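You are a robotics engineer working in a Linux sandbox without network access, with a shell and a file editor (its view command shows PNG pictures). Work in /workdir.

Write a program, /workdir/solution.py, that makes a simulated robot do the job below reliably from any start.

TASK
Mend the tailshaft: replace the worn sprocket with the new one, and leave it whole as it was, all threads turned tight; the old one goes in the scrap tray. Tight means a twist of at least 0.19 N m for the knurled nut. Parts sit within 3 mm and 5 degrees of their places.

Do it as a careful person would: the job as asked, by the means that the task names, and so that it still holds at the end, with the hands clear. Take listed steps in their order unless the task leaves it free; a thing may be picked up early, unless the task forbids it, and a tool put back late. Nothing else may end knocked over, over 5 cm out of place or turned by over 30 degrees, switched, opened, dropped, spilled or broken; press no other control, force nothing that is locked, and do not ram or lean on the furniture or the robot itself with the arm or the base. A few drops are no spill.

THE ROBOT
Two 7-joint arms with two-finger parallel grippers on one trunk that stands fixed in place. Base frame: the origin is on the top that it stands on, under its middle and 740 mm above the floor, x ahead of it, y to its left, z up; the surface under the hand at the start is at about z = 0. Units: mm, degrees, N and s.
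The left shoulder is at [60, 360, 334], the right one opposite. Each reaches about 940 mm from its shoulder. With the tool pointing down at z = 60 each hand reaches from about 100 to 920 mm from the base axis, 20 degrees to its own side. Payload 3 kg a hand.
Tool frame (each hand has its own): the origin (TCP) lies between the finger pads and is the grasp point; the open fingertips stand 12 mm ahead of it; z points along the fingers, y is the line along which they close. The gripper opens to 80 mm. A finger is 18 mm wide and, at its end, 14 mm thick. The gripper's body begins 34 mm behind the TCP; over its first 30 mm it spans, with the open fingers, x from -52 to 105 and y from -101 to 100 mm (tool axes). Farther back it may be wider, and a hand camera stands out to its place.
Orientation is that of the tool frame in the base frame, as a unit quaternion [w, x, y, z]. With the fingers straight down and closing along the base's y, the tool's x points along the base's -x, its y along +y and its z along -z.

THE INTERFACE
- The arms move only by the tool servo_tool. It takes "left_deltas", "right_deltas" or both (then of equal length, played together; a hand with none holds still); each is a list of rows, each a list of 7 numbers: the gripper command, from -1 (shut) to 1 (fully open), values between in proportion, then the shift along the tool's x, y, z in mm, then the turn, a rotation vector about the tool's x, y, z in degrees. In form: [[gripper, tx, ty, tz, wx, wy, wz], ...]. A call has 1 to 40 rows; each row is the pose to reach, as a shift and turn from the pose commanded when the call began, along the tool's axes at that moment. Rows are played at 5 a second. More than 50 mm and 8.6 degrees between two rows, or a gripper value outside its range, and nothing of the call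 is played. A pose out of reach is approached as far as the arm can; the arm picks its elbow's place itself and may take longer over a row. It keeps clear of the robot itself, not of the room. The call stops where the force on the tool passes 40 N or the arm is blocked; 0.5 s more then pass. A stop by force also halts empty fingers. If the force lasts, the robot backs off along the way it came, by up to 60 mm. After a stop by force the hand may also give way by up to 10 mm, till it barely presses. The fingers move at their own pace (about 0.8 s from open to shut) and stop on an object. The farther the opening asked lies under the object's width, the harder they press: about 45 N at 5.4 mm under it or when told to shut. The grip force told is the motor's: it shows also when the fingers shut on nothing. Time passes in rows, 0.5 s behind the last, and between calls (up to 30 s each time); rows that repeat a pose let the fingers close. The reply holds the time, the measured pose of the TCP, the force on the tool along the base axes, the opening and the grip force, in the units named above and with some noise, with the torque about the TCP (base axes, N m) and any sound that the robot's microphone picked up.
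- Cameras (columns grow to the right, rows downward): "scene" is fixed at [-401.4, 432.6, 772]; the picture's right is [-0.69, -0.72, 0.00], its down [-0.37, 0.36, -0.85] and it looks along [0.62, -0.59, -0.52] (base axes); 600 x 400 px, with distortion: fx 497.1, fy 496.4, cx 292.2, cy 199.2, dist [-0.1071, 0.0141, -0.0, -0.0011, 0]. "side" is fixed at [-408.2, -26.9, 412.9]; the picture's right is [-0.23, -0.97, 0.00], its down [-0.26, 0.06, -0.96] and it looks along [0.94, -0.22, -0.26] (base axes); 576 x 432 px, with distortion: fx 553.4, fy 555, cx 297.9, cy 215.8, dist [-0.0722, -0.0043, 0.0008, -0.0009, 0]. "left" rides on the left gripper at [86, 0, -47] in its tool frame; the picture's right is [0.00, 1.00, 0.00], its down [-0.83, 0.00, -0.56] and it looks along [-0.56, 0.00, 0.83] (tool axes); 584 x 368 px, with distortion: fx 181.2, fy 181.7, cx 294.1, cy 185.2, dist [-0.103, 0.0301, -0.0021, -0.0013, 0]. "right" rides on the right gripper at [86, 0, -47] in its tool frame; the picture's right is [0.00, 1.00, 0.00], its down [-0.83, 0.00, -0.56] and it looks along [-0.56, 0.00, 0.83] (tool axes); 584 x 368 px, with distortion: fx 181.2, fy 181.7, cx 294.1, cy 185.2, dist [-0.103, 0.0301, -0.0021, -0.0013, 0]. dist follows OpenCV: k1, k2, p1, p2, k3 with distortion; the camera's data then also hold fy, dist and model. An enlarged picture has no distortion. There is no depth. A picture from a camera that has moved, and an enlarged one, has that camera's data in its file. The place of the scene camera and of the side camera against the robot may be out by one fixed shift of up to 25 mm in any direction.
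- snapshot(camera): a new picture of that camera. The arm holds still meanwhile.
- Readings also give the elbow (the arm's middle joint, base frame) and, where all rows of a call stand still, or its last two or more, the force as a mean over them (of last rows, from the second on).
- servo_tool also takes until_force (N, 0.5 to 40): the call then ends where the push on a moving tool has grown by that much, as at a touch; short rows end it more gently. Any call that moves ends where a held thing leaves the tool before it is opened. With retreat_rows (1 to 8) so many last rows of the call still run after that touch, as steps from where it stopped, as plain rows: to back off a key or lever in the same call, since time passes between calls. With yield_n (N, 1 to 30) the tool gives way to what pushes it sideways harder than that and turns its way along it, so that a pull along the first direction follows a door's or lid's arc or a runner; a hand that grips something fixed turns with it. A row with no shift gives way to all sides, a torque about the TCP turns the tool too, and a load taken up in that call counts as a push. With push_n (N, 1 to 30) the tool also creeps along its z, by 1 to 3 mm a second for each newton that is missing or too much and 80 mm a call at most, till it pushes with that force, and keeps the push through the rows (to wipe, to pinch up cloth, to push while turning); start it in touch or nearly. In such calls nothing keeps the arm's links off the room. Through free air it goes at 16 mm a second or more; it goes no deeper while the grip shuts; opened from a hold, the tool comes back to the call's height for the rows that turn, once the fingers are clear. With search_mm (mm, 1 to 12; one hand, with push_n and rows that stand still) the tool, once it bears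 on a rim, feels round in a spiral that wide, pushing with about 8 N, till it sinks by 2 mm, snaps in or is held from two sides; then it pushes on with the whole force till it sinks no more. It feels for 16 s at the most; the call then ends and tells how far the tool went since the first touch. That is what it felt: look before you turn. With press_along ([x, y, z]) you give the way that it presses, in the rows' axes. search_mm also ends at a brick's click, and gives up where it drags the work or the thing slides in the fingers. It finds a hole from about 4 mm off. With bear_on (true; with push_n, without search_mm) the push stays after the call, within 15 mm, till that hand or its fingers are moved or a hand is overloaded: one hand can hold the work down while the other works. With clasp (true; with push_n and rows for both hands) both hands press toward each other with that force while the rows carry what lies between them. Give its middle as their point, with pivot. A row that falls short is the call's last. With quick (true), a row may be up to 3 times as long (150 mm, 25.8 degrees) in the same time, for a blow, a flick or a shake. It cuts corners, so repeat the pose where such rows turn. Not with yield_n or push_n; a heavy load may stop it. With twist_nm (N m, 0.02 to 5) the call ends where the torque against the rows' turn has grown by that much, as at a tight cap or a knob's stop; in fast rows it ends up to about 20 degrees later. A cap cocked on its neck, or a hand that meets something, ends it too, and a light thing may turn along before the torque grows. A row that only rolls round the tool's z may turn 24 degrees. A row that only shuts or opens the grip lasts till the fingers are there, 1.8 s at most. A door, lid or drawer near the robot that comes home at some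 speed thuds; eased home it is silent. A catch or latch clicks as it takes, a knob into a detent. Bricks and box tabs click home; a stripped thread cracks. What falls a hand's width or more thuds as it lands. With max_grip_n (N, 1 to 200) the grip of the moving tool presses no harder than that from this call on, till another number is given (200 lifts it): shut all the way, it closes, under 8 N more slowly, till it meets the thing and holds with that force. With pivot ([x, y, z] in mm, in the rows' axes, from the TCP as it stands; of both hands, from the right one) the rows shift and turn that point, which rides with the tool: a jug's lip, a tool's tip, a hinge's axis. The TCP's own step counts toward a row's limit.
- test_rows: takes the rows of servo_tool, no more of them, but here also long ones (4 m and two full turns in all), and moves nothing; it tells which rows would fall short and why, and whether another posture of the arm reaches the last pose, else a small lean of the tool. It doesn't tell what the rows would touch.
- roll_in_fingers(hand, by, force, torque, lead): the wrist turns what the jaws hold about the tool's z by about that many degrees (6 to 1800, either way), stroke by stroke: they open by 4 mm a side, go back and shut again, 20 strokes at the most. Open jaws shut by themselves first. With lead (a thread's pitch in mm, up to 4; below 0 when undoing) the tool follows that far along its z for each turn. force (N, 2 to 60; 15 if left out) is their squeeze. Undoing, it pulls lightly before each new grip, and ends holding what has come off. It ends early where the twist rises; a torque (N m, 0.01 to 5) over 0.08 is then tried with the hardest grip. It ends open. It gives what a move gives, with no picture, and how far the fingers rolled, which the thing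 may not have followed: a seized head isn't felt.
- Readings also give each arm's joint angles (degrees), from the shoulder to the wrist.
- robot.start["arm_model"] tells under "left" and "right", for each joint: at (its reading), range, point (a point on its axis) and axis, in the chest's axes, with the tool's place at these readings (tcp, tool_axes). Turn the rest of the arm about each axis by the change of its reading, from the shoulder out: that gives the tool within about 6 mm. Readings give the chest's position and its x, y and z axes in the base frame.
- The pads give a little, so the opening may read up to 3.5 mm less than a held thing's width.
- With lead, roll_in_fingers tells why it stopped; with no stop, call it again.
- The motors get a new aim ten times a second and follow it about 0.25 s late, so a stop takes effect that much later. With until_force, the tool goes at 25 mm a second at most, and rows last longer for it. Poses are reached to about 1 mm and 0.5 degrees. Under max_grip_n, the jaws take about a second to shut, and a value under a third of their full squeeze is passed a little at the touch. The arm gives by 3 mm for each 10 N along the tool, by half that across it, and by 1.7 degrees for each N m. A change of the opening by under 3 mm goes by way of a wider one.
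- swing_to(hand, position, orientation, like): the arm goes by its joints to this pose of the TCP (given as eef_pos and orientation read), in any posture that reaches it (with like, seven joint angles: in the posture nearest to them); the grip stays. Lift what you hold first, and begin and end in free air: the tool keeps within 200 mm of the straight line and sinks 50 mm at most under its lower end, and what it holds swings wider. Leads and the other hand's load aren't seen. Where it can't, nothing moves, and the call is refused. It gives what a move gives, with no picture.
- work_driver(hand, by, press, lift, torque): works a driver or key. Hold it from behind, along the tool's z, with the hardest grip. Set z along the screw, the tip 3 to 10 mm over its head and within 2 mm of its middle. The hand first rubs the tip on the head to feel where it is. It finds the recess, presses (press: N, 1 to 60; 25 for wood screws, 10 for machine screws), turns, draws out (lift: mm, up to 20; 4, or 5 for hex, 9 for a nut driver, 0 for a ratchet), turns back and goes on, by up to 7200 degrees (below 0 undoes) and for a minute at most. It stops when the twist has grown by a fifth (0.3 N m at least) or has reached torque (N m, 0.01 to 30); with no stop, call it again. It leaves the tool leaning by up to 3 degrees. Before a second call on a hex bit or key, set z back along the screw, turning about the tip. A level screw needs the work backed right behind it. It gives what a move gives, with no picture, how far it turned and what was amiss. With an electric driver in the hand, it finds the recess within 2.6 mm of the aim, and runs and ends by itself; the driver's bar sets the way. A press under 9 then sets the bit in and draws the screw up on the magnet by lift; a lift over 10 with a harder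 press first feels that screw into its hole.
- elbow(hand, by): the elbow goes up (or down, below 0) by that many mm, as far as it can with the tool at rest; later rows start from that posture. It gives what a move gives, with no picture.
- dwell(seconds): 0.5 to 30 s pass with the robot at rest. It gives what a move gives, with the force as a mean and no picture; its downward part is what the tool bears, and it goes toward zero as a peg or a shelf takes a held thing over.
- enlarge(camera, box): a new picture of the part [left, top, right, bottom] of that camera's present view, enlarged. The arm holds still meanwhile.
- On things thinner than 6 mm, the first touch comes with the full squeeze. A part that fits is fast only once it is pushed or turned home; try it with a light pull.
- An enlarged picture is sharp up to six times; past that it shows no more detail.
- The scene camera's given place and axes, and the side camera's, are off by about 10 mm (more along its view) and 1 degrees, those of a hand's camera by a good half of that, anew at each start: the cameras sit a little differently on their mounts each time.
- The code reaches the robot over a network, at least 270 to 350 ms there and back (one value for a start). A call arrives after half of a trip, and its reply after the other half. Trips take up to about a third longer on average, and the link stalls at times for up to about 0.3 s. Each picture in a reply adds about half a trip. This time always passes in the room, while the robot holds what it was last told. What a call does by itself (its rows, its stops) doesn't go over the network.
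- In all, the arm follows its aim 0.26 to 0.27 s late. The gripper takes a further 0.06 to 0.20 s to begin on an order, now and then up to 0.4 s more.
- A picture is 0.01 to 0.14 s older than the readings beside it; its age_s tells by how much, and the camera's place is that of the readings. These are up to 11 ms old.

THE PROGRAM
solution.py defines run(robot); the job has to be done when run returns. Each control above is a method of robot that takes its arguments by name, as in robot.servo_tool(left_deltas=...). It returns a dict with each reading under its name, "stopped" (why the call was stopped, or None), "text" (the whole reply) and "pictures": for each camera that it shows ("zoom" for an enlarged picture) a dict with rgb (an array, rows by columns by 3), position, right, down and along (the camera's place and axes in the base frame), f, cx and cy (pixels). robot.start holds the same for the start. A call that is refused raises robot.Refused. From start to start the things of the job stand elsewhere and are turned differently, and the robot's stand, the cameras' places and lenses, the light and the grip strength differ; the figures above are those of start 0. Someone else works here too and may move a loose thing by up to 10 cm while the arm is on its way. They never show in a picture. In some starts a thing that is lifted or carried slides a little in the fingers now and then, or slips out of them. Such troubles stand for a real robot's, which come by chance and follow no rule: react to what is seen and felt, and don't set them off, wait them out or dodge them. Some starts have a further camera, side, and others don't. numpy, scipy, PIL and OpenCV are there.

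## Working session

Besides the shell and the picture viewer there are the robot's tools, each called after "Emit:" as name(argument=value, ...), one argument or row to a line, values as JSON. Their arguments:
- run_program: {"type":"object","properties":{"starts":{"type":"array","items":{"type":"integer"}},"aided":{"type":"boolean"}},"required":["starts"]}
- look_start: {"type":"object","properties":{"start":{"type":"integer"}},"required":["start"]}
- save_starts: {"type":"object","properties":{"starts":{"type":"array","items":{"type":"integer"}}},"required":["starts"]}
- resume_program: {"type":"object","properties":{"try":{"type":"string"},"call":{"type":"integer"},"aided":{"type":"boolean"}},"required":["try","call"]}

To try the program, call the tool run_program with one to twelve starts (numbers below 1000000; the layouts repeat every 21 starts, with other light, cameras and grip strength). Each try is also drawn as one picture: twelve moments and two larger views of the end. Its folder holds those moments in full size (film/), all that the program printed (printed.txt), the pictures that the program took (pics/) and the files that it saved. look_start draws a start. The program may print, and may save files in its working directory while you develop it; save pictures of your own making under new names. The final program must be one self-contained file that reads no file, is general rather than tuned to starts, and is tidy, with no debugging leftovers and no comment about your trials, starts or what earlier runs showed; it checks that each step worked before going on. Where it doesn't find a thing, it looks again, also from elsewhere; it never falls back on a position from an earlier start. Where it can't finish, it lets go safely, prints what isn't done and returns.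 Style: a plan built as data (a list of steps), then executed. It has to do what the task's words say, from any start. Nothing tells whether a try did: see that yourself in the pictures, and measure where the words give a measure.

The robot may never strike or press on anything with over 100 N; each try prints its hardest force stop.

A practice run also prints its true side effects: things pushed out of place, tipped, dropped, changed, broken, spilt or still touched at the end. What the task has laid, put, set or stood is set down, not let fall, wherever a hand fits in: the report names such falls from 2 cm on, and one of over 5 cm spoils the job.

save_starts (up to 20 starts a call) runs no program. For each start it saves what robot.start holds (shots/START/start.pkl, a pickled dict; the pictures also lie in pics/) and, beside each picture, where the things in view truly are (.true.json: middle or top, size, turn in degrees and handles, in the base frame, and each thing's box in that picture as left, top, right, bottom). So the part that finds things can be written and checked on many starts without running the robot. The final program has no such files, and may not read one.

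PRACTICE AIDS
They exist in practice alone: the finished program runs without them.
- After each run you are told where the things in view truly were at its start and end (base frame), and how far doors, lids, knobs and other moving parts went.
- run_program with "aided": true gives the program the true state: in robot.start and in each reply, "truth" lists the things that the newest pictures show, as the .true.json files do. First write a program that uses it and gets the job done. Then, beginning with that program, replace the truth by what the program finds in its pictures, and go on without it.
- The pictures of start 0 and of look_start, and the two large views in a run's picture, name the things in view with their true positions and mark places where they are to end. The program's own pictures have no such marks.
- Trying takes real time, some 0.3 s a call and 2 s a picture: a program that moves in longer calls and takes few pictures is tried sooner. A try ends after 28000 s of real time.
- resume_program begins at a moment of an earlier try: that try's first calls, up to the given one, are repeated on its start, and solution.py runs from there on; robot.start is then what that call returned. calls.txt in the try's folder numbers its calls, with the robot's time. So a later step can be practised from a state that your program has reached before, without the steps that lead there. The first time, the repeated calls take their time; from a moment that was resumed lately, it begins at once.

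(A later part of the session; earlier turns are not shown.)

```bash
cd /workdir; ls shots | wc -l; cat > tools_list.py <<'EOF'
import json, pickle, glob, sys
for s in range(40):
    d=pickle.load(open(f'shots/{s}/start.pkl','rb'))
    things={}
    for f in glob.glob(f'shots/{s}/pics/*.true.json'):
        for t in json.load(open(f))['things']:
            if 'centre' in t: things[(t['name'],tuple(t['centre']))]=t
    print('==',s,list(d['pictures']),'L',d['left_eef_pos'],'R',d['right_eef_pos'], d['chest position'])
    if s<22:
      for k,t in sorted(things.items(), key=lambda kv:(kv[0][1])):
        print('    ',t['name'],t['centre'],t['size'],t['yaw'],t['foot_top_z'])
EOF
python3 tools_list.py
```

```text
40
== 0 ['scene', 'right', 'left', 'side'] L [485.0, -13.9, 342.0] R [420.7, -494.6, 308.1] [0.1, -0.2, 334.0]
     guide disc [223.0, -202.0, 32.0] [56.0, 56.0, 12.0] -45.0 [26.0, 38.0]
     worn sprocket [223.0, -202.0, 52.0] [70.0, 70.0, 28.0] -45.0 [38.0, 66.0]
     guide disc [223.0, -202.0, 72.0] [56.0, 56.0, 12.0] -45.0 [66.0, 78.0]
     spacer sleeve [223.0, -202.0, 86.0] [28.0, 28.0, 16.0] -45.0 [78.0, 94.0]
     shaft bearing [223.0, -202.0, 100.0] [35.0, 35.0, 12.0] -45.0 [94.0, 106.0]
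     thrust collar [223.0, -202.0, 110.0] [26.0, 26.0, 8.0] -45.0 [106.0, 114.0]
     knurled nut [223.0, -202.0, 122.0] [36.0, 36.0, 15.0] -45.0 [115.0, 130.0]
     new sprocket [289.0, -107.0, 14.0] [70.0, 70.0, 28.0] -156.0 [0.0, 28.0]
     scrap tray [370.0, -308.0, 15.0] [150.0, 120.0, 30.0] -46.0 [0.0, 30.0]
     leaflet [507.0, 10.0, 133.0] [420.0, 193.0, 265.0] -62.0 [0.0, 265.0]
== 1 ['scene', 'right', 'left', 'side'] L [547.1, 115.9, 343.0] R [436.6, -311.9, 378.5] [-0.1, -0.1, 334.1]
     guide disc [215.0, 0.0, 32.0] [56.0, 56.0, 12.0] -90.0 [26.0, 38.0]
     worn sprocket [215.0, 0.0, 52.0] [70.0, 70.0, 28.0] -90.0 [38.0, 66.0]
     guide disc [215.0, 0.0, 72.0] [56.0, 56.0, 12.0] -90.0 [66.0, 78.0]
     spacer sleeve [215.0, 0.0, 86.0] [28.0, 28.0, 16.0] -90.0 [78.0, 94.0]
     shaft bearing [215.0, 0.0, 100.0] [35.0, 35.0, 12.0] -90.0 [94.0, 106.0]
     thrust collar [215.0, 0.0, 110.0] [26.0, 26.0, 8.0] -90.0 [106.0, 114.0]
     knurled nut [215.0, 0.0, 122.0] [36.0, 36.0, 15.0] -90.0 [115.0, 130.0]
     scrap tray [220.0, -212.0, 15.0] [150.0, 120.0, 30.0] -101.0 [0.0, 30.0]
     new sprocket [327.0, 212.0, 14.0] [70.0, 70.0, 28.0] -127.0 [0.0, 28.0]
     leaflet [555.0, 98.0, 133.0] [420.0, 193.0, 265.0] -73.0 [0.0, 265.0]
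== 2 ['scene', 'right', 'left', 'side'] L [477.9, -83.9, 373.1] R [475.3, -512.0, 398.2] [0.0, 0.1, 334.0]
     new sprocket [41.0, -189.0, 14.0] [70.0, 70.0, 28.0] 33.0 [0.0, 28.0]
     guide disc [152.0, -131.0, 32.0] [56.0, 56.0, 12.0] -45.0 [26.0, 38.0]
     worn sprocket [152.0, -131.0, 52.0] [70.0, 70.0, 28.0] -45.0 [38.0, 66.0]
     guide disc [152.0, -131.0, 72.0] [56.0, 56.0, 12.0] -45.0 [66.0, 78.0]
     spacer sleeve [152.0, -131.0, 86.0] [28.0, 28.0, 16.0] -45.0 [78.0, 94.0]
     shaft bearing [152.0, -131.0, 100.0] [35.0, 35.0, 12.0] -45.0 [94.0, 106.0]
     thrust collar [152.0, -131.0, 110.0] [26.0, 26.0, 8.0] -45.0 [106.0, 114.0]
     knurled nut [152.0, -131.0, 122.0] [36.0, 36.0, 15.0] -45.0 [115.0, 130.0]
     leaflet [446.0, -17.0, 133.0] [420.0, 193.0, 265.0] -25.0 [0.0, 265.0]
== 3 ['scene', 'right', 'left', 'side'] L [541.3, -19.5, 356.2] R [404.6, -445.7, 367.8] [0.0, 0.1, 334.0]
     new sprocket [143.0, -3.0, 14.0] [70.0, 70.0, 28.0] 134.0 [0.0, 28.0]
     guide disc [223.0, -202.0, 32.0] [56.0, 56.0, 12.0] -45.0 [26.0, 38.0]
     worn sprocket [223.0, -202.0, 52.0] [70.0, 70.0, 28.0] -45.0 [38.0, 66.0]
     guide disc [223.0, -202.0, 72.0] [56.0, 56.0, 12.0] -45.0 [66.0, 78.0]
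     spacer sleeve [223.0, -202.0, 86.0] [28.0, 28.0, 16.0] -45.0 [78.0, 94.0]
     shaft bearing [223.0, -202.0, 100.0] [35.0, 35.0, 12.0] -45.0 [94.0, 106.0]
     thrust collar [223.0, -202.0, 110.0] [26.0, 26.0, 8.0] -45.0 [106.0, 114.0]
     knurled nut [223.0, -202.0, 122.0] [36.0, 36.0, 15.0] -45.0 [115.0, 130.0]
     scrap tray [371.0, -396.0, 15.0] [150.0, 120.0, 30.0] -70.0 [0.0, 30.0]
     leaflet [504.0, -107.0, 133.0] [420.0, 193.0, 265.0] -41.0 [0.0, 265.0]
== 4 ['scene', 'right', 'left', 'side'] L [545.7, -72.3, 343.2] R [371.7, -510.0, 414.6] [-0.0, 0.1, 334.0]
     new sprocket [172.0, -96.0, 14.0] [70.0, 70.0, 28.0] 105.0 [0.0, 28.0]
     guide disc [223.0, -202.0, 32.0] [56.0, 56.0, 12.0] -45.0 [26.0, 38.0]
     worn sprocket [223.0, -202.0, 52.0] [70.0, 70.0, 28.0] -45.0 [38.0, 66.0]
     guide disc [223.0, -202.0, 72.0] [56.0, 56.0, 12.0] -45.0 [66.0, 78.0]
     spacer sleeve [223.0, -202.0, 86.0] [28.0, 28.0, 16.0] -45.0 [78.0, 94.0]
     shaft bearing [223.0, -202.0, 100.0] [35.0, 35.0, 12.0] -45.0 [94.0, 106.0]
     thrust collar [223.0, -202.0, 110.0] [26.0, 26.0, 8.0] -45.0 [106.0, 114.0]
     knurled nut [223.0, -202.0, 122.0] [36.0, 36.0, 15.0] -45.0 [115.0, 130.0]
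     scrap tray [383.0, -404.0, 15.0] [150.0, 120.0, 30.0] -74.0 [0.0, 30.0]
     leaflet [474.0, -113.0, 133.0] [420.0, 193.0, 265.0] -56.0 [0.0, 265.0]
== 5 ['scene', 'right', 'left', 'side'] L [484.2, -31.0, 398.8] R [381.7, -434.7, 386.5] [-0.0, -0.1, 334.1]
     new sprocket [200.0, 51.0, 14.0] [70.0, 70.0, 28.0] -117.0 [0.0, 28.0]
     guide disc [215.0, -100.0, 32.0] [56.0, 56.0, 12.0] -90.0 [26.0, 38.0]
     worn sprocket [215.0, -100.0, 52.0] [70.0, 70.0, 28.0] -90.0 [38.0, 66.0]
     guide disc [215.0, -100.0, 72.0] [56.0, 56.0, 12.0] -90.0 [66.0, 78.0]
     spacer sleeve [215.0, -100.0, 86.0] [28.0, 28.0, 16.0] -90.0 [78.0, 94.0]
     shaft bearing [215.0, -100.0, 100.0] [35.0, 35.0, 12.0] -90.0 [94.0, 106.0]
     thrust collar [215.0, -100.0, 110.0] [26.0, 26.0, 8.0] -90.0 [106.0, 114.0]
     knurled nut [215.0, -100.0, 122.0] [36.0, 36.0, 15.0] -90.0 [115.0, 130.0]
     scrap tray [276.0, -343.0, 15.0] [150.0, 120.0, 30.0] -110.0 [0.0, 30.0]
     leaflet [548.0, -15.0, 133.0] [420.0, 193.0, 265.0] -92.0 [0.0, 265.0]
== 6 ['scene', 'right', 'left', 'side'] L [480.3, -69.1, 402.1] R [409.8, -486.1, 397.3] [-0.1, -0.1, 334.0]
     new sprocket [204.0, -47.0, 14.0] [70.0, 70.0, 28.0] 177.0 [0.0, 28.0]
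     guide disc [223.0, -202.0, 32.0] [56.0, 56.0, 12.0] -45.0 [26.0, 38.0]
     worn sprocket [223.0, -202.0, 52.0] [70.0, 70.0, 28.0] -45.0 [38.0, 66.0]
     guide disc [223.0, -202.0, 72.0] [56.0, 56.0, 12.0] -45.0 [66.0, 78.0]
     spacer sleeve [223.0, -202.0, 86.0] [28.0, 28.0, 16.0] -45.0 [78.0, 94.0]
     shaft bearing [223.0, -202.0, 100.0] [35.0, 35.0, 12.0] -45.0 [94.0, 106.0]
     thrust collar [223.0, -202.0, 110.0] [26.0, 26.0, 8.0] -45.0 [106.0, 114.0]
     knurled nut [223.0, -202.0, 122.0] [36.0, 36.0, 15.0] -45.0 [115.0, 130.0]
     leaflet [416.0, 3.0, 133.0] [420.0, 193.0, 265.0] -47.0 [0.0, 265.0]
     scrap tray [435.0, -346.0, 15.0] [150.0, 120.0, 30.0] -35.0 [0.0, 30.0]
== 7 ['scene', 'right', 'left', 'side'] L [465.2, 330.2, 399.5] R [481.4, -60.3, 407.5] [-0.0, -0.2, 334.1]
     new sprocket [107.0, 202.0, 14.0] [70.0, 70.0, 28.0] -5.0 [0.0, 28.0]
     guide disc [215.0, 100.0, 32.0] [56.0, 56.0, 12.0] -90.0 [26.0, 38.0]
     worn sprocket [215.0, 100.0, 52.0] [70.0, 70.0, 28.0] -90.0 [38.0, 66.0]
     guide disc [215.0, 100.0, 72.0] [56.0, 56.0, 12.0] -90.0 [66.0, 78.0]
     spacer sleeve [215.0, 100.0, 86.0] [28.0, 28.0, 16.0] -90.0 [78.0, 94.0]
     shaft bearing [215.0, 100.0, 100.0] [35.0, 35.0, 12.0] -90.0 [94.0, 106.0]
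     thrust collar [215.0, 100.0, 110.0] [26.0, 26.0, 8.0] -90.0 [106.0, 114.0]
     knurled nut [215.0, 100.0, 122.0] [36.0, 36.0, 15.0] -90.0 [115.0, 130.0]
     leaflet [605.0, 53.0, 133.0] [420.0, 193.0, 265.0] -79.0 [0.0, 265.0]
== 8 ['scene', 'right', 'left', 'side'] L [552.9, 87.2, 354.7] R [387.3, -337.8, 324.2] [-0.3, -0.0, 334.0]
     new sprocket [100.0, -24.0, 14.0] [70.0, 70.0, 28.0] 89.0 [0.0, 28.0]
     guide disc [215.0, 0.0, 32.0] [56.0, 56.0, 12.0] -90.0 [26.0, 38.0]
     worn sprocket [215.0, 0.0, 52.0] [70.0, 70.0, 28.0] -90.0 [38.0, 66.0]
     guide disc [215.0, 0.0, 72.0] [56.0, 56.0, 12.0] -90.0 [66.0, 78.0]
     spacer sleeve [215.0, 0.0, 86.0] [28.0, 28.0, 16.0] -90.0 [78.0, 94.0]
     shaft bearing [215.0, 0.0, 100.0] [35.0, 35.0, 12.0] -90.0 [94.0, 106.0]
     thrust collar [215.0, 0.0, 110.0] [26.0, 26.0, 8.0] -90.0 [106.0, 114.0]
     knurled nut [215.0, 0.0, 122.0] [36.0, 36.0, 15.0] -90.0 [115.0, 130.0]
     scrap tray [269.0, -249.0, 15.0] [150.0, 120.0, 30.0] -105.0 [0.0, 30.0]
     leaflet [546.0, -100.0, 133.0] [420.0, 193.0, 265.0] -97.0 [0.0, 265.0]
== 9 ['scene', 'right', 'left', 'side'] L [537.0, 349.7, 408.1] R [541.1, -163.6, 367.0] [-0.2, 0.1, 334.1]
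     new sprocket [36.0, -161.0, 14.0] [70.0, 70.0, 28.0] -75.0 [0.0, 28.0]
     guide disc [131.0, 11.0, 32.0] [56.0, 56.0, 12.0] 45.0 [26.0, 38.0]
     worn sprocket [131.0, 11.0, 52.0] [70.0, 70.0, 28.0] 45.0 [38.0, 66.0]
     guide disc [131.0, 11.0, 72.0] [56.0, 56.0, 12.0] 45.0 [66.0, 78.0]
     spacer sleeve [131.0, 11.0, 86.0] [28.0, 28.0, 16.0] 45.0 [78.0, 94.0]
     shaft bearing [131.0, 11.0, 100.0] [35.0, 35.0, 12.0] 45.0 [94.0, 106.0]
     thrust collar [131.0, 11.0, 110.0] [26.0, 26.0, 8.0] 45.0 [106.0, 114.0]
     knurled nut [131.0, 11.0, 122.0] [36.0, 36.0, 15.0] 45.0 [115.0, 130.0]
== 10 ['scene', 'right', 'left', 'side'] L [579.5, -48.8, 353.5] R [372.2, -573.6, 414.7] [0.1, -0.0, 334.0]
     new sprocket [152.0, 86.0, 14.0] [70.0, 70.0, 28.0] 69.0 [0.0, 28.0]
     guide disc [223.0, -202.0, 32.0] [56.0, 56.0, 12.0] -45.0 [26.0, 38.0]
     worn sprocket [223.0, -202.0, 52.0] [70.0, 70.0, 28.0] -45.0 [38.0, 66.0]
     guide disc [223.0, -202.0, 72.0] [56.0, 56.0, 12.0] -45.0 [66.0, 78.0]
     spacer sleeve [223.0, -202.0, 86.0] [28.0, 28.0, 16.0] -45.0 [78.0, 94.0]
     shaft bearing [223.0, -202.0, 100.0] [35.0, 35.0, 12.0] -45.0 [94.0, 106.0]
     thrust collar [223.0, -202.0, 110.0] [26.0, 26.0, 8.0] -45.0 [106.0, 114.0]
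     knurled nut [223.0, -202.0, 122.0] [36.0, 36.0, 15.0] -45.0 [115.0, 130.0]
     leaflet [468.0, -39.0, 133.0] [420.0, 193.0, 265.0] -45.0 [0.0, 265.0]
== 11 ['scene', 'right', 'left', 'side'] L [445.0, 503.3, 323.2] R [340.0, -360.0, 323.0] [0.1, 0.0, 334.0]
     guide disc [223.0, 202.0, 32.0] [56.0, 56.0, 12.0] -135.0 [26.0, 38.0]
     worn sprocket [223.0, 202.0, 52.0] [70.0, 70.0, 28.0] -135.0 [38.0, 66.0]
     guide disc [223.0, 202.0, 72.0] [56.0, 56.0, 12.0] -135.0 [66.0, 78.0]
     spacer sleeve [223.0, 202.0, 86.0] [28.0, 28.0, 16.0] -135.0 [78.0, 94.0]
     shaft bearing [223.0, 202.0, 100.0] [35.0, 35.0, 12.0] -135.0 [94.0, 106.0]
     thrust collar [223.0, 202.0, 110.0] [26.0, 26.0, 8.0] -135.0 [106.0, 114.0]
     knurled nut [223.0, 202.0, 122.0] [36.0, 36.0, 15.0] -135.0 [115.0, 130.0]
     new sprocket [310.0, 338.0, 14.0] [70.0, 70.0, 28.0] 168.0 [0.0, 28.0]
== 12 ['scene', 'right', 'left', 'side'] L [483.5, -41.6, 363.3] R [496.8, -476.1, 338.6] [0.1, -0.1, 333.9]
     guide disc [165.0, -50.0, 32.0] [56.0, 56.0, 12.0] -90.0 [26.0, 38.0]
     worn sprocket [165.0, -50.0, 52.0] [70.0, 70.0, 28.0] -90.0 [38.0, 66.0]
     guide disc [165.0, -50.0, 72.0] [56.0, 56.0, 12.0] -90.0 [66.0, 78.0]
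     spacer sleeve [165.0, -50.0, 86.0] [28.0, 28.0, 16.0] -90.0 [78.0, 94.0]
     shaft bearing [165.0, -50.0, 100.0] [35.0, 35.0, 12.0] -90.0 [94.0, 106.0]
     thrust collar [165.0, -50.0, 110.0] [26.0, 26.0, 8.0] -90.0 [106.0, 114.0]
     knurled nut [165.0, -50.0, 122.0] [36.0, 36.0, 15.0] -90.0 [115.0, 130.0]
     new sprocket [194.0, 171.0, 14.0] [70.0, 70.0, 28.0] -16.0 [0.0, 28.0]
     scrap tray [272.0, -204.0, 15.0] [150.0, 120.0, 30.0] -101.0 [0.0, 30.0]
     leaflet [549.0, -33.0, 133.0] [420.0, 193.0, 265.0] -96.0 [0.0, 265.0]
== 13 ['scene', 'right', 'left', 'side'] L [471.4, 275.3, 354.7] R [540.0, -160.9, 351.3] [-0.1, -0.0, 334.0]
     new sprocket [-81.0, -208.0, 14.0] [70.0, 70.0, 28.0] 137.0 [0.0, 28.0]
     guide disc [131.0, 11.0, 32.0] [56.0, 56.0, 12.0] 45.0 [26.0, 38.0]
     worn sprocket [131.0, 11.0, 52.0] [70.0, 70.0, 28.0] 45.0 [38.0, 66.0]
     guide disc [131.0, 11.0, 72.0] [56.0, 56.0, 12.0] 45.0 [66.0, 78.0]
     spacer sleeve [131.0, 11.0, 86.0] [28.0, 28.0, 16.0] 45.0 [78.0, 94.0]
     shaft bearing [131.0, 11.0, 100.0] [35.0, 35.0, 12.0] 45.0 [94.0, 106.0]
     thrust collar [131.0, 11.0, 110.0] [26.0, 26.0, 8.0] 45.0 [106.0, 114.0]
     knurled nut [131.0, 11.0, 122.0] [36.0, 36.0, 15.0] 45.0 [115.0, 130.0]
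     scrap tray [289.0, 59.0, 15.0] [150.0, 120.0, 30.0] 31.0 [0.0, 30.0]
== 14 ['scene', 'right', 'left', 'side'] L [433.8, 512.6, 342.0] R [339.7, -360.0, 342.0] [-0.1, 0.1, 334.0]
     new sprocket [196.0, 430.0, 14.0] [70.0, 70.0, 28.0] -36.0 [0.0, 28.0]
     guide disc [223.0, 202.0, 32.0] [56.0, 56.0, 12.0] -135.0 [26.0, 38.0]
     worn sprocket [223.0, 202.0, 52.0] [70.0, 70.0, 28.0] -135.0 [38.0, 66.0]
     guide disc [223.0, 202.0, 72.0] [56.0, 56.0, 12.0] -135.0 [66.0, 78.0]
     spacer sleeve [223.0, 202.0, 86.0] [28.0, 28.0, 16.0] -135.0 [78.0, 94.0]
     shaft bearing [223.0, 202.0, 100.0] [35.0, 35.0, 12.0] -135.0 [94.0, 106.0]
     thrust collar [223.0, 202.0, 110.0] [26.0, 26.0, 8.0] -135.0 [106.0, 114.0]
     knurled nut [223.0, 202.0, 122.0] [36.0, 36.0, 15.0] -135.0 [115.0, 130.0]
== 15 ['scene', 'right', 'left', 'side'] L [562.7, -25.6, 362.9] R [408.3, -494.0, 304.8] [0.0, 0.0, 334.0]
     guide disc [223.0, -202.0, 32.0] [56.0, 56.0, 12.0] -45.0 [26.0, 38.0]
     worn sprocket [223.0, -202.0, 52.0] [70.0, 70.0, 28.0] -45.0 [38.0, 66.0]
     guide disc [223.0, -202.0, 72.0] [56.0, 56.0, 12.0] -45.0 [66.0, 78.0]
     spacer sleeve [223.0, -202.0, 86.0] [28.0, 28.0, 16.0] -45.0 [78.0, 94.0]
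     shaft bearing [223.0, -202.0, 100.0] [35.0, 35.0, 12.0] -45.0 [94.0, 106.0]
     thrust collar [223.0, -202.0, 110.0] [26.0, 26.0, 8.0] -45.0 [106.0, 114.0]
     knurled nut [223.0, -202.0, 122.0] [36.0, 36.0, 15.0] -45.0 [115.0, 130.0]
     new sprocket [278.0, -129.0, 14.0] [70.0, 70.0, 28.0] 129.0 [0.0, 28.0]
     scrap tray [393.0, -329.0, 15.0] [150.0, 120.0, 30.0] -74.0 [0.0, 30.0]
     leaflet [476.0, -26.0, 133.0] [420.0, 193.0, 265.0] -27.0 [0.0, 265.0]
== 16 ['scene', 'right', 'left', 'side'] L [484.9, -20.2, 345.9] R [368.6, -556.3, 340.4] [0.1, -0.1, 334.0]
     new sprocket [79.0, -142.0, 14.0] [70.0, 70.0, 28.0] -112.0 [0.0, 28.0]
     guide disc [223.0, -202.0, 32.0] [56.0, 56.0, 12.0] -45.0 [26.0, 38.0]
     worn sprocket [223.0, -202.0, 52.0] [70.0, 70.0, 28.0] -45.0 [38.0, 66.0]
     guide disc [223.0, -202.0, 72.0] [56.0, 56.0, 12.0] -45.0 [66.0, 78.0]
     spacer sleeve [223.0, -202.0, 86.0] [28.0, 28.0, 16.0] -45.0 [78.0, 94.0]
     shaft bearing [223.0, -202.0, 100.0] [35.0, 35.0, 12.0] -45.0 [94.0, 106.0]
     thrust collar [223.0, -202.0, 110.0] [26.0, 26.0, 8.0] -45.0 [106.0, 114.0]
     knurled nut [223.0, -202.0, 122.0] [36.0, 36.0, 15.0] -45.0 [115.0, 130.0]
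     scrap tray [401.0, -312.0, 15.0] [150.0, 120.0, 30.0] -81.0 [0.0, 30.0]
     leaflet [487.0, 27.0, 133.0] [420.0, 193.0, 265.0] -34.0 [0.0, 265.0]
== 17 ['scene', 'right', 'left', 'side'] L [435.2, 511.9, 334.3] R [340.0, -360.2, 333.8] [-0.1, 0.0, 334.1]
     guide disc [223.0, 202.0, 32.0] [56.0, 56.0, 12.0] -135.0 [26.0, 38.0]
     worn sprocket [223.0, 202.0, 52.0] [70.0, 70.0, 28.0] -135.0 [38.0, 66.0]
     guide disc [223.0, 202.0, 72.0] [56.0, 56.0, 12.0] -135.0 [66.0, 78.0]
     spacer sleeve [223.0, 202.0, 86.0] [28.0, 28.0, 16.0] -135.0 [78.0, 94.0]
     shaft bearing [223.0, 202.0, 100.0] [35.0, 35.0, 12.0] -135.0 [94.0, 106.0]
     thrust collar [223.0, 202.0, 110.0] [26.0, 26.0, 8.0] -135.0 [106.0, 114.0]
     knurled nut [223.0, 202.0, 122.0] [36.0, 36.0, 15.0] -135.0 [115.0, 130.0]
     new sprocket [317.0, 302.0, 14.0] [70.0, 70.0, 28.0] 138.0 [0.0, 28.0]
== 18 ['scene', 'right', 'left', 'side'] L [500.9, 413.9, 344.4] R [541.3, -135.9, 324.8] [0.1, 0.0, 334.1]
     new sprocket [116.0, 26.0, 14.0] [70.0, 70.0, 28.0] -98.0 [0.0, 28.0]
     guide disc [215.0, 100.0, 32.0] [56.0, 56.0, 12.0] -90.0 [26.0, 38.0]
     worn sprocket [215.0, 100.0, 52.0] [70.0, 70.0, 28.0] -90.0 [38.0, 66.0]
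     guide disc [215.0, 100.0, 72.0] [56.0, 56.0, 12.0] -90.0 [66.0, 78.0]
     spacer sleeve [215.0, 100.0, 86.0] [28.0, 28.0, 16.0] -90.0 [78.0, 94.0]
     shaft bearing [215.0, 100.0, 100.0] [35.0, 35.0, 12.0] -90.0 [94.0, 106.0]
     thrust collar [215.0, 100.0, 110.0] [26.0, 26.0, 8.0] -90.0 [106.0, 114.0]
     knurled nut [215.0, 100.0, 122.0] [36.0, 36.0, 15.0] -90.0 [115.0, 130.0]
     leaflet [585.0, -21.0, 133.0] [420.0, 193.0, 265.0] -99.0 [0.0, 265.0]
== 19 ['scene', 'right', 'left', 'side'] L [543.8, 16.6, 382.2] R [388.1, -366.7, 354.4] [0.1, -0.1, 334.1]
     new sprocket [205.0, 71.0, 14.0] [70.0, 70.0, 28.0] -16.0 [0.0, 28.0]
     guide disc [215.0, -50.0, 32.0] [56.0, 56.0, 12.0] -90.0 [26.0, 38.0]
     worn sprocket [215.0, -50.0, 52.0] [70.0, 70.0, 28.0] -90.0 [38.0, 66.0]
     guide disc [215.0, -50.0, 72.0] [56.0, 56.0, 12.0] -90.0 [66.0, 78.0]
     spacer sleeve [215.0, -50.0, 86.0] [28.0, 28.0, 16.0] -90.0 [78.0, 94.0]
     shaft bearing [215.0, -50.0, 100.0] [35.0, 35.0, 12.0] -90.0 [94.0, 106.0]
     thrust collar [215.0, -50.0, 110.0] [26.0, 26.0, 8.0] -90.0 [106.0, 114.0]
     knurled nut [215.0, -50.0, 122.0] [36.0, 36.0, 15.0] -90.0 [115.0, 130.0]
     scrap tray [357.0, -214.0, 15.0] [150.0, 120.0, 30.0] -75.0 [0.0, 30.0]
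     leaflet [582.0, -100.0, 133.0] [420.0, 193.0, 265.0] -89.0 [0.0, 265.0]
== 20 ['scene', 'right', 'left', 'side'] L [594.0, -88.0, 329.0] R [316.4, -481.3, 333.0] [0.2, 0.2, 334.0]
     new sprocket [178.0, -54.0, 14.0] [70.0, 70.0, 28.0] 106.0 [0.0, 28.0]
     guide disc [223.0, -202.0, 32.0] [56.0, 56.0, 12.0] -45.0 [26.0, 38.0]
     worn sprocket [223.0, -202.0, 52.0] [70.0, 70.0, 28.0] -45.0 [38.0, 66.0]
     guide disc [223.0, -202.0, 72.0] [56.0, 56.0, 12.0] -45.0 [66.0, 78.0]
     spacer sleeve [223.0, -202.0, 86.0] [28.0, 28.0, 16.0] -45.0 [78.0, 94.0]
     shaft bearing [223.0, -202.0, 100.0] [35.0, 35.0, 12.0] -45.0 [94.0, 106.0]
     thrust collar [223.0, -202.0, 110.0] [26.0, 26.0, 8.0] -45.0 [106.0, 114.0]
     knurled nut [223.0, -202.0, 122.0] [36.0, 36.0, 15.0] -45.0 [115.0, 130.0]
     scrap tray [451.0, -316.0, 15.0] [150.0, 120.0, 30.0] -54.0 [0.0, 30.0]
     leaflet [481.0, -2.0, 133.0] [420.0, 193.0, 265.0] -53.0 [0.0, 265.0]
== 21 ['scene', 'right', 'left', 'side'] L [554.4, -78.0, 339.6] R [300.7, -435.8, 357.7] [-0.1, 0.1, 334.1]
     guide disc [223.0, -202.0, 32.0] [56.0, 56.0, 12.0] -45.0 [26.0, 38.0]
     worn sprocket [223.0, -202.0, 52.0] [70.0, 70.0, 28.0] -45.0 [38.0, 66.0]
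     guide disc [223.0, -202.0, 72.0] [56.0, 56.0, 12.0] -45.0 [66.0, 78.0]
     spacer sleeve [223.0, -202.0, 86.0] [28.0, 28.0, 16.0] -45.0 [78.0, 94.0]
     shaft bearing [223.0, -202.0, 100.0] [35.0, 35.0, 12.0] -45.0 [94.0, 106.0]
     thrust collar [223.0, -202.0, 110.0] [26.0, 26.0, 8.0] -45.0 [106.0, 114.0]
     knurled nut [223.0, -202.0, 122.0] [36.0, 36.0, 15.0] -45.0 [115.0, 130.0]
     new sprocket [289.0, -107.0, 14.0] [70.0, 70.0, 28.0] -156.0 [0.0, 28.0]
     scrap tray [370.0, -308.0, 15.0] [150.0, 120.0, 30.0] -46.0 [0.0, 30.0]
     leaflet [507.0, 10.0, 133.0] [420.0, 193.0, 265.0] -62.0 [0.0, 265.0]
== 22 ['scene', 'right', 'left', 'side'] L [480.6, 67.5, 393.8] R [497.3, -373.4, 322.5] [0.0, 0.1, 334.0]
== 23 ['scene', 'right', 'left', 'side'] L [598.8, -28.8, 341.4] R [411.1, -500.2, 355.0] [-0.2, 0.1, 334.1]
== 24 ['scene', 'right', 'left', 'side'] L [483.8, -33.2, 360.1] R [349.9, -435.1, 402.5] [-0.0, -0.0, 334.0]
== 25 ['scene', 'right', 'left', 'side'] L [554.6, -76.4, 308.3] R [302.3, -461.3, 376.7] [-0.0, 0.1, 334.3]
== 26 ['scene', 'right', 'left', 'side'] L [476.2, -92.4, 390.6] R [430.4, -514.2, 352.8] [-0.0, -0.1, 333.9]
== 27 ['scene', 'right', 'left', 'side'] L [484.2, -29.6, 318.4] R [330.9, -406.6, 398.8] [-0.1, -0.2, 334.2]
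== 28 ['scene', 'right', 'left', 'side'] L [510.7, 323.5, 328.6] R [556.3, -36.9, 385.0] [0.0, 0.1, 334.0]
== 29 ['scene', 'right', 'left', 'side'] L [575.2, 87.1, 352.9] R [445.2, -339.4, 328.1] [0.0, 0.0, 334.1]
== 30 ['scene', 'right', 'left', 'side'] L [590.6, 289.4, 327.0] R [611.6, -110.5, 313.9] [-0.0, -0.1, 334.0]
== 31 ['scene', 'right', 'left', 'side'] L [479.2, -74.7, 404.9] R [381.1, -402.5, 391.3] [0.0, 0.1, 334.0]
== 32 ['scene', 'right', 'left', 'side'] L [289.5, 433.8, 378.9] R [339.7, -360.1, 378.6] [-0.0, -0.0, 333.9]
== 33 ['scene', 'right', 'left', 'side'] L [483.8, 39.3, 386.7] R [476.4, -467.6, 401.6] [0.1, 0.1, 333.9]
== 34 ['scene', 'right', 'left', 'side'] L [532.8, 306.7, 316.7] R [533.8, -174.3, 397.5] [-0.1, -0.1, 333.9]
== 35 ['scene', 'right', 'left', 'side'] L [416.2, 527.2, 375.3] R [339.9, -360.2, 375.2] [-0.0, 0.0, 334.0]
== 36 ['scene', 'right', 'left', 'side'] L [597.0, -48.2, 325.7] R [297.0, -457.5, 355.4] [0.1, -0.0, 333.9]
== 37 ['scene', 'right', 'left', 'side'] L [482.2, -53.2, 408.1] R [333.8, -473.5, 349.3] [-0.3, 0.0, 334.0]
== 38 ['scene', 'right', 'left', 'side'] L [460.3, 482.7, 348.9] R [340.0, -360.0, 348.8] [-0.1, 0.0, 334.0]
== 39 ['scene', 'right', 'left', 'side'] L [513.7, 433.0, 320.8] R [480.3, -68.2, 412.7] [-0.2, -0.1, 334.0]
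```

```bash
cd /workdir; mkdir -p viz; cat > mont.py <<'EOF'
import sys, pickle, numpy as np, cv2
def mont(starts, out, cams=('scene','side','left','right'), h=300):
    rows=[]
    for s in starts:
        d=pickle.load(open(f'shots/{s}/start.pkl','rb'))
        r=[]
        for c in cams:
            im=d['pictures'][c]['rgb'][:,:,::-1]
            im=cv2.resize(im,(int(h*1.5),h),interpolation=cv2.INTER_AREA).copy()
            cv2.putText(im,f'{s} {c}',(5,15),0,0.5,(0,255,255),1)
            r.append(im)
        rows.append(np.hstack(r))
    cv2.imwrite(out,np.vstack(rows))
if __name__=='__main__':
    mont(range(1,6),'viz/m1.png'); mont(range(6,11),'viz/m2.png'); mont(range(11,16),'viz/m3.png'); mont(range(16,21),'viz/m4.png')
EOF
python3 mont.py
```

```text
(no output)
```

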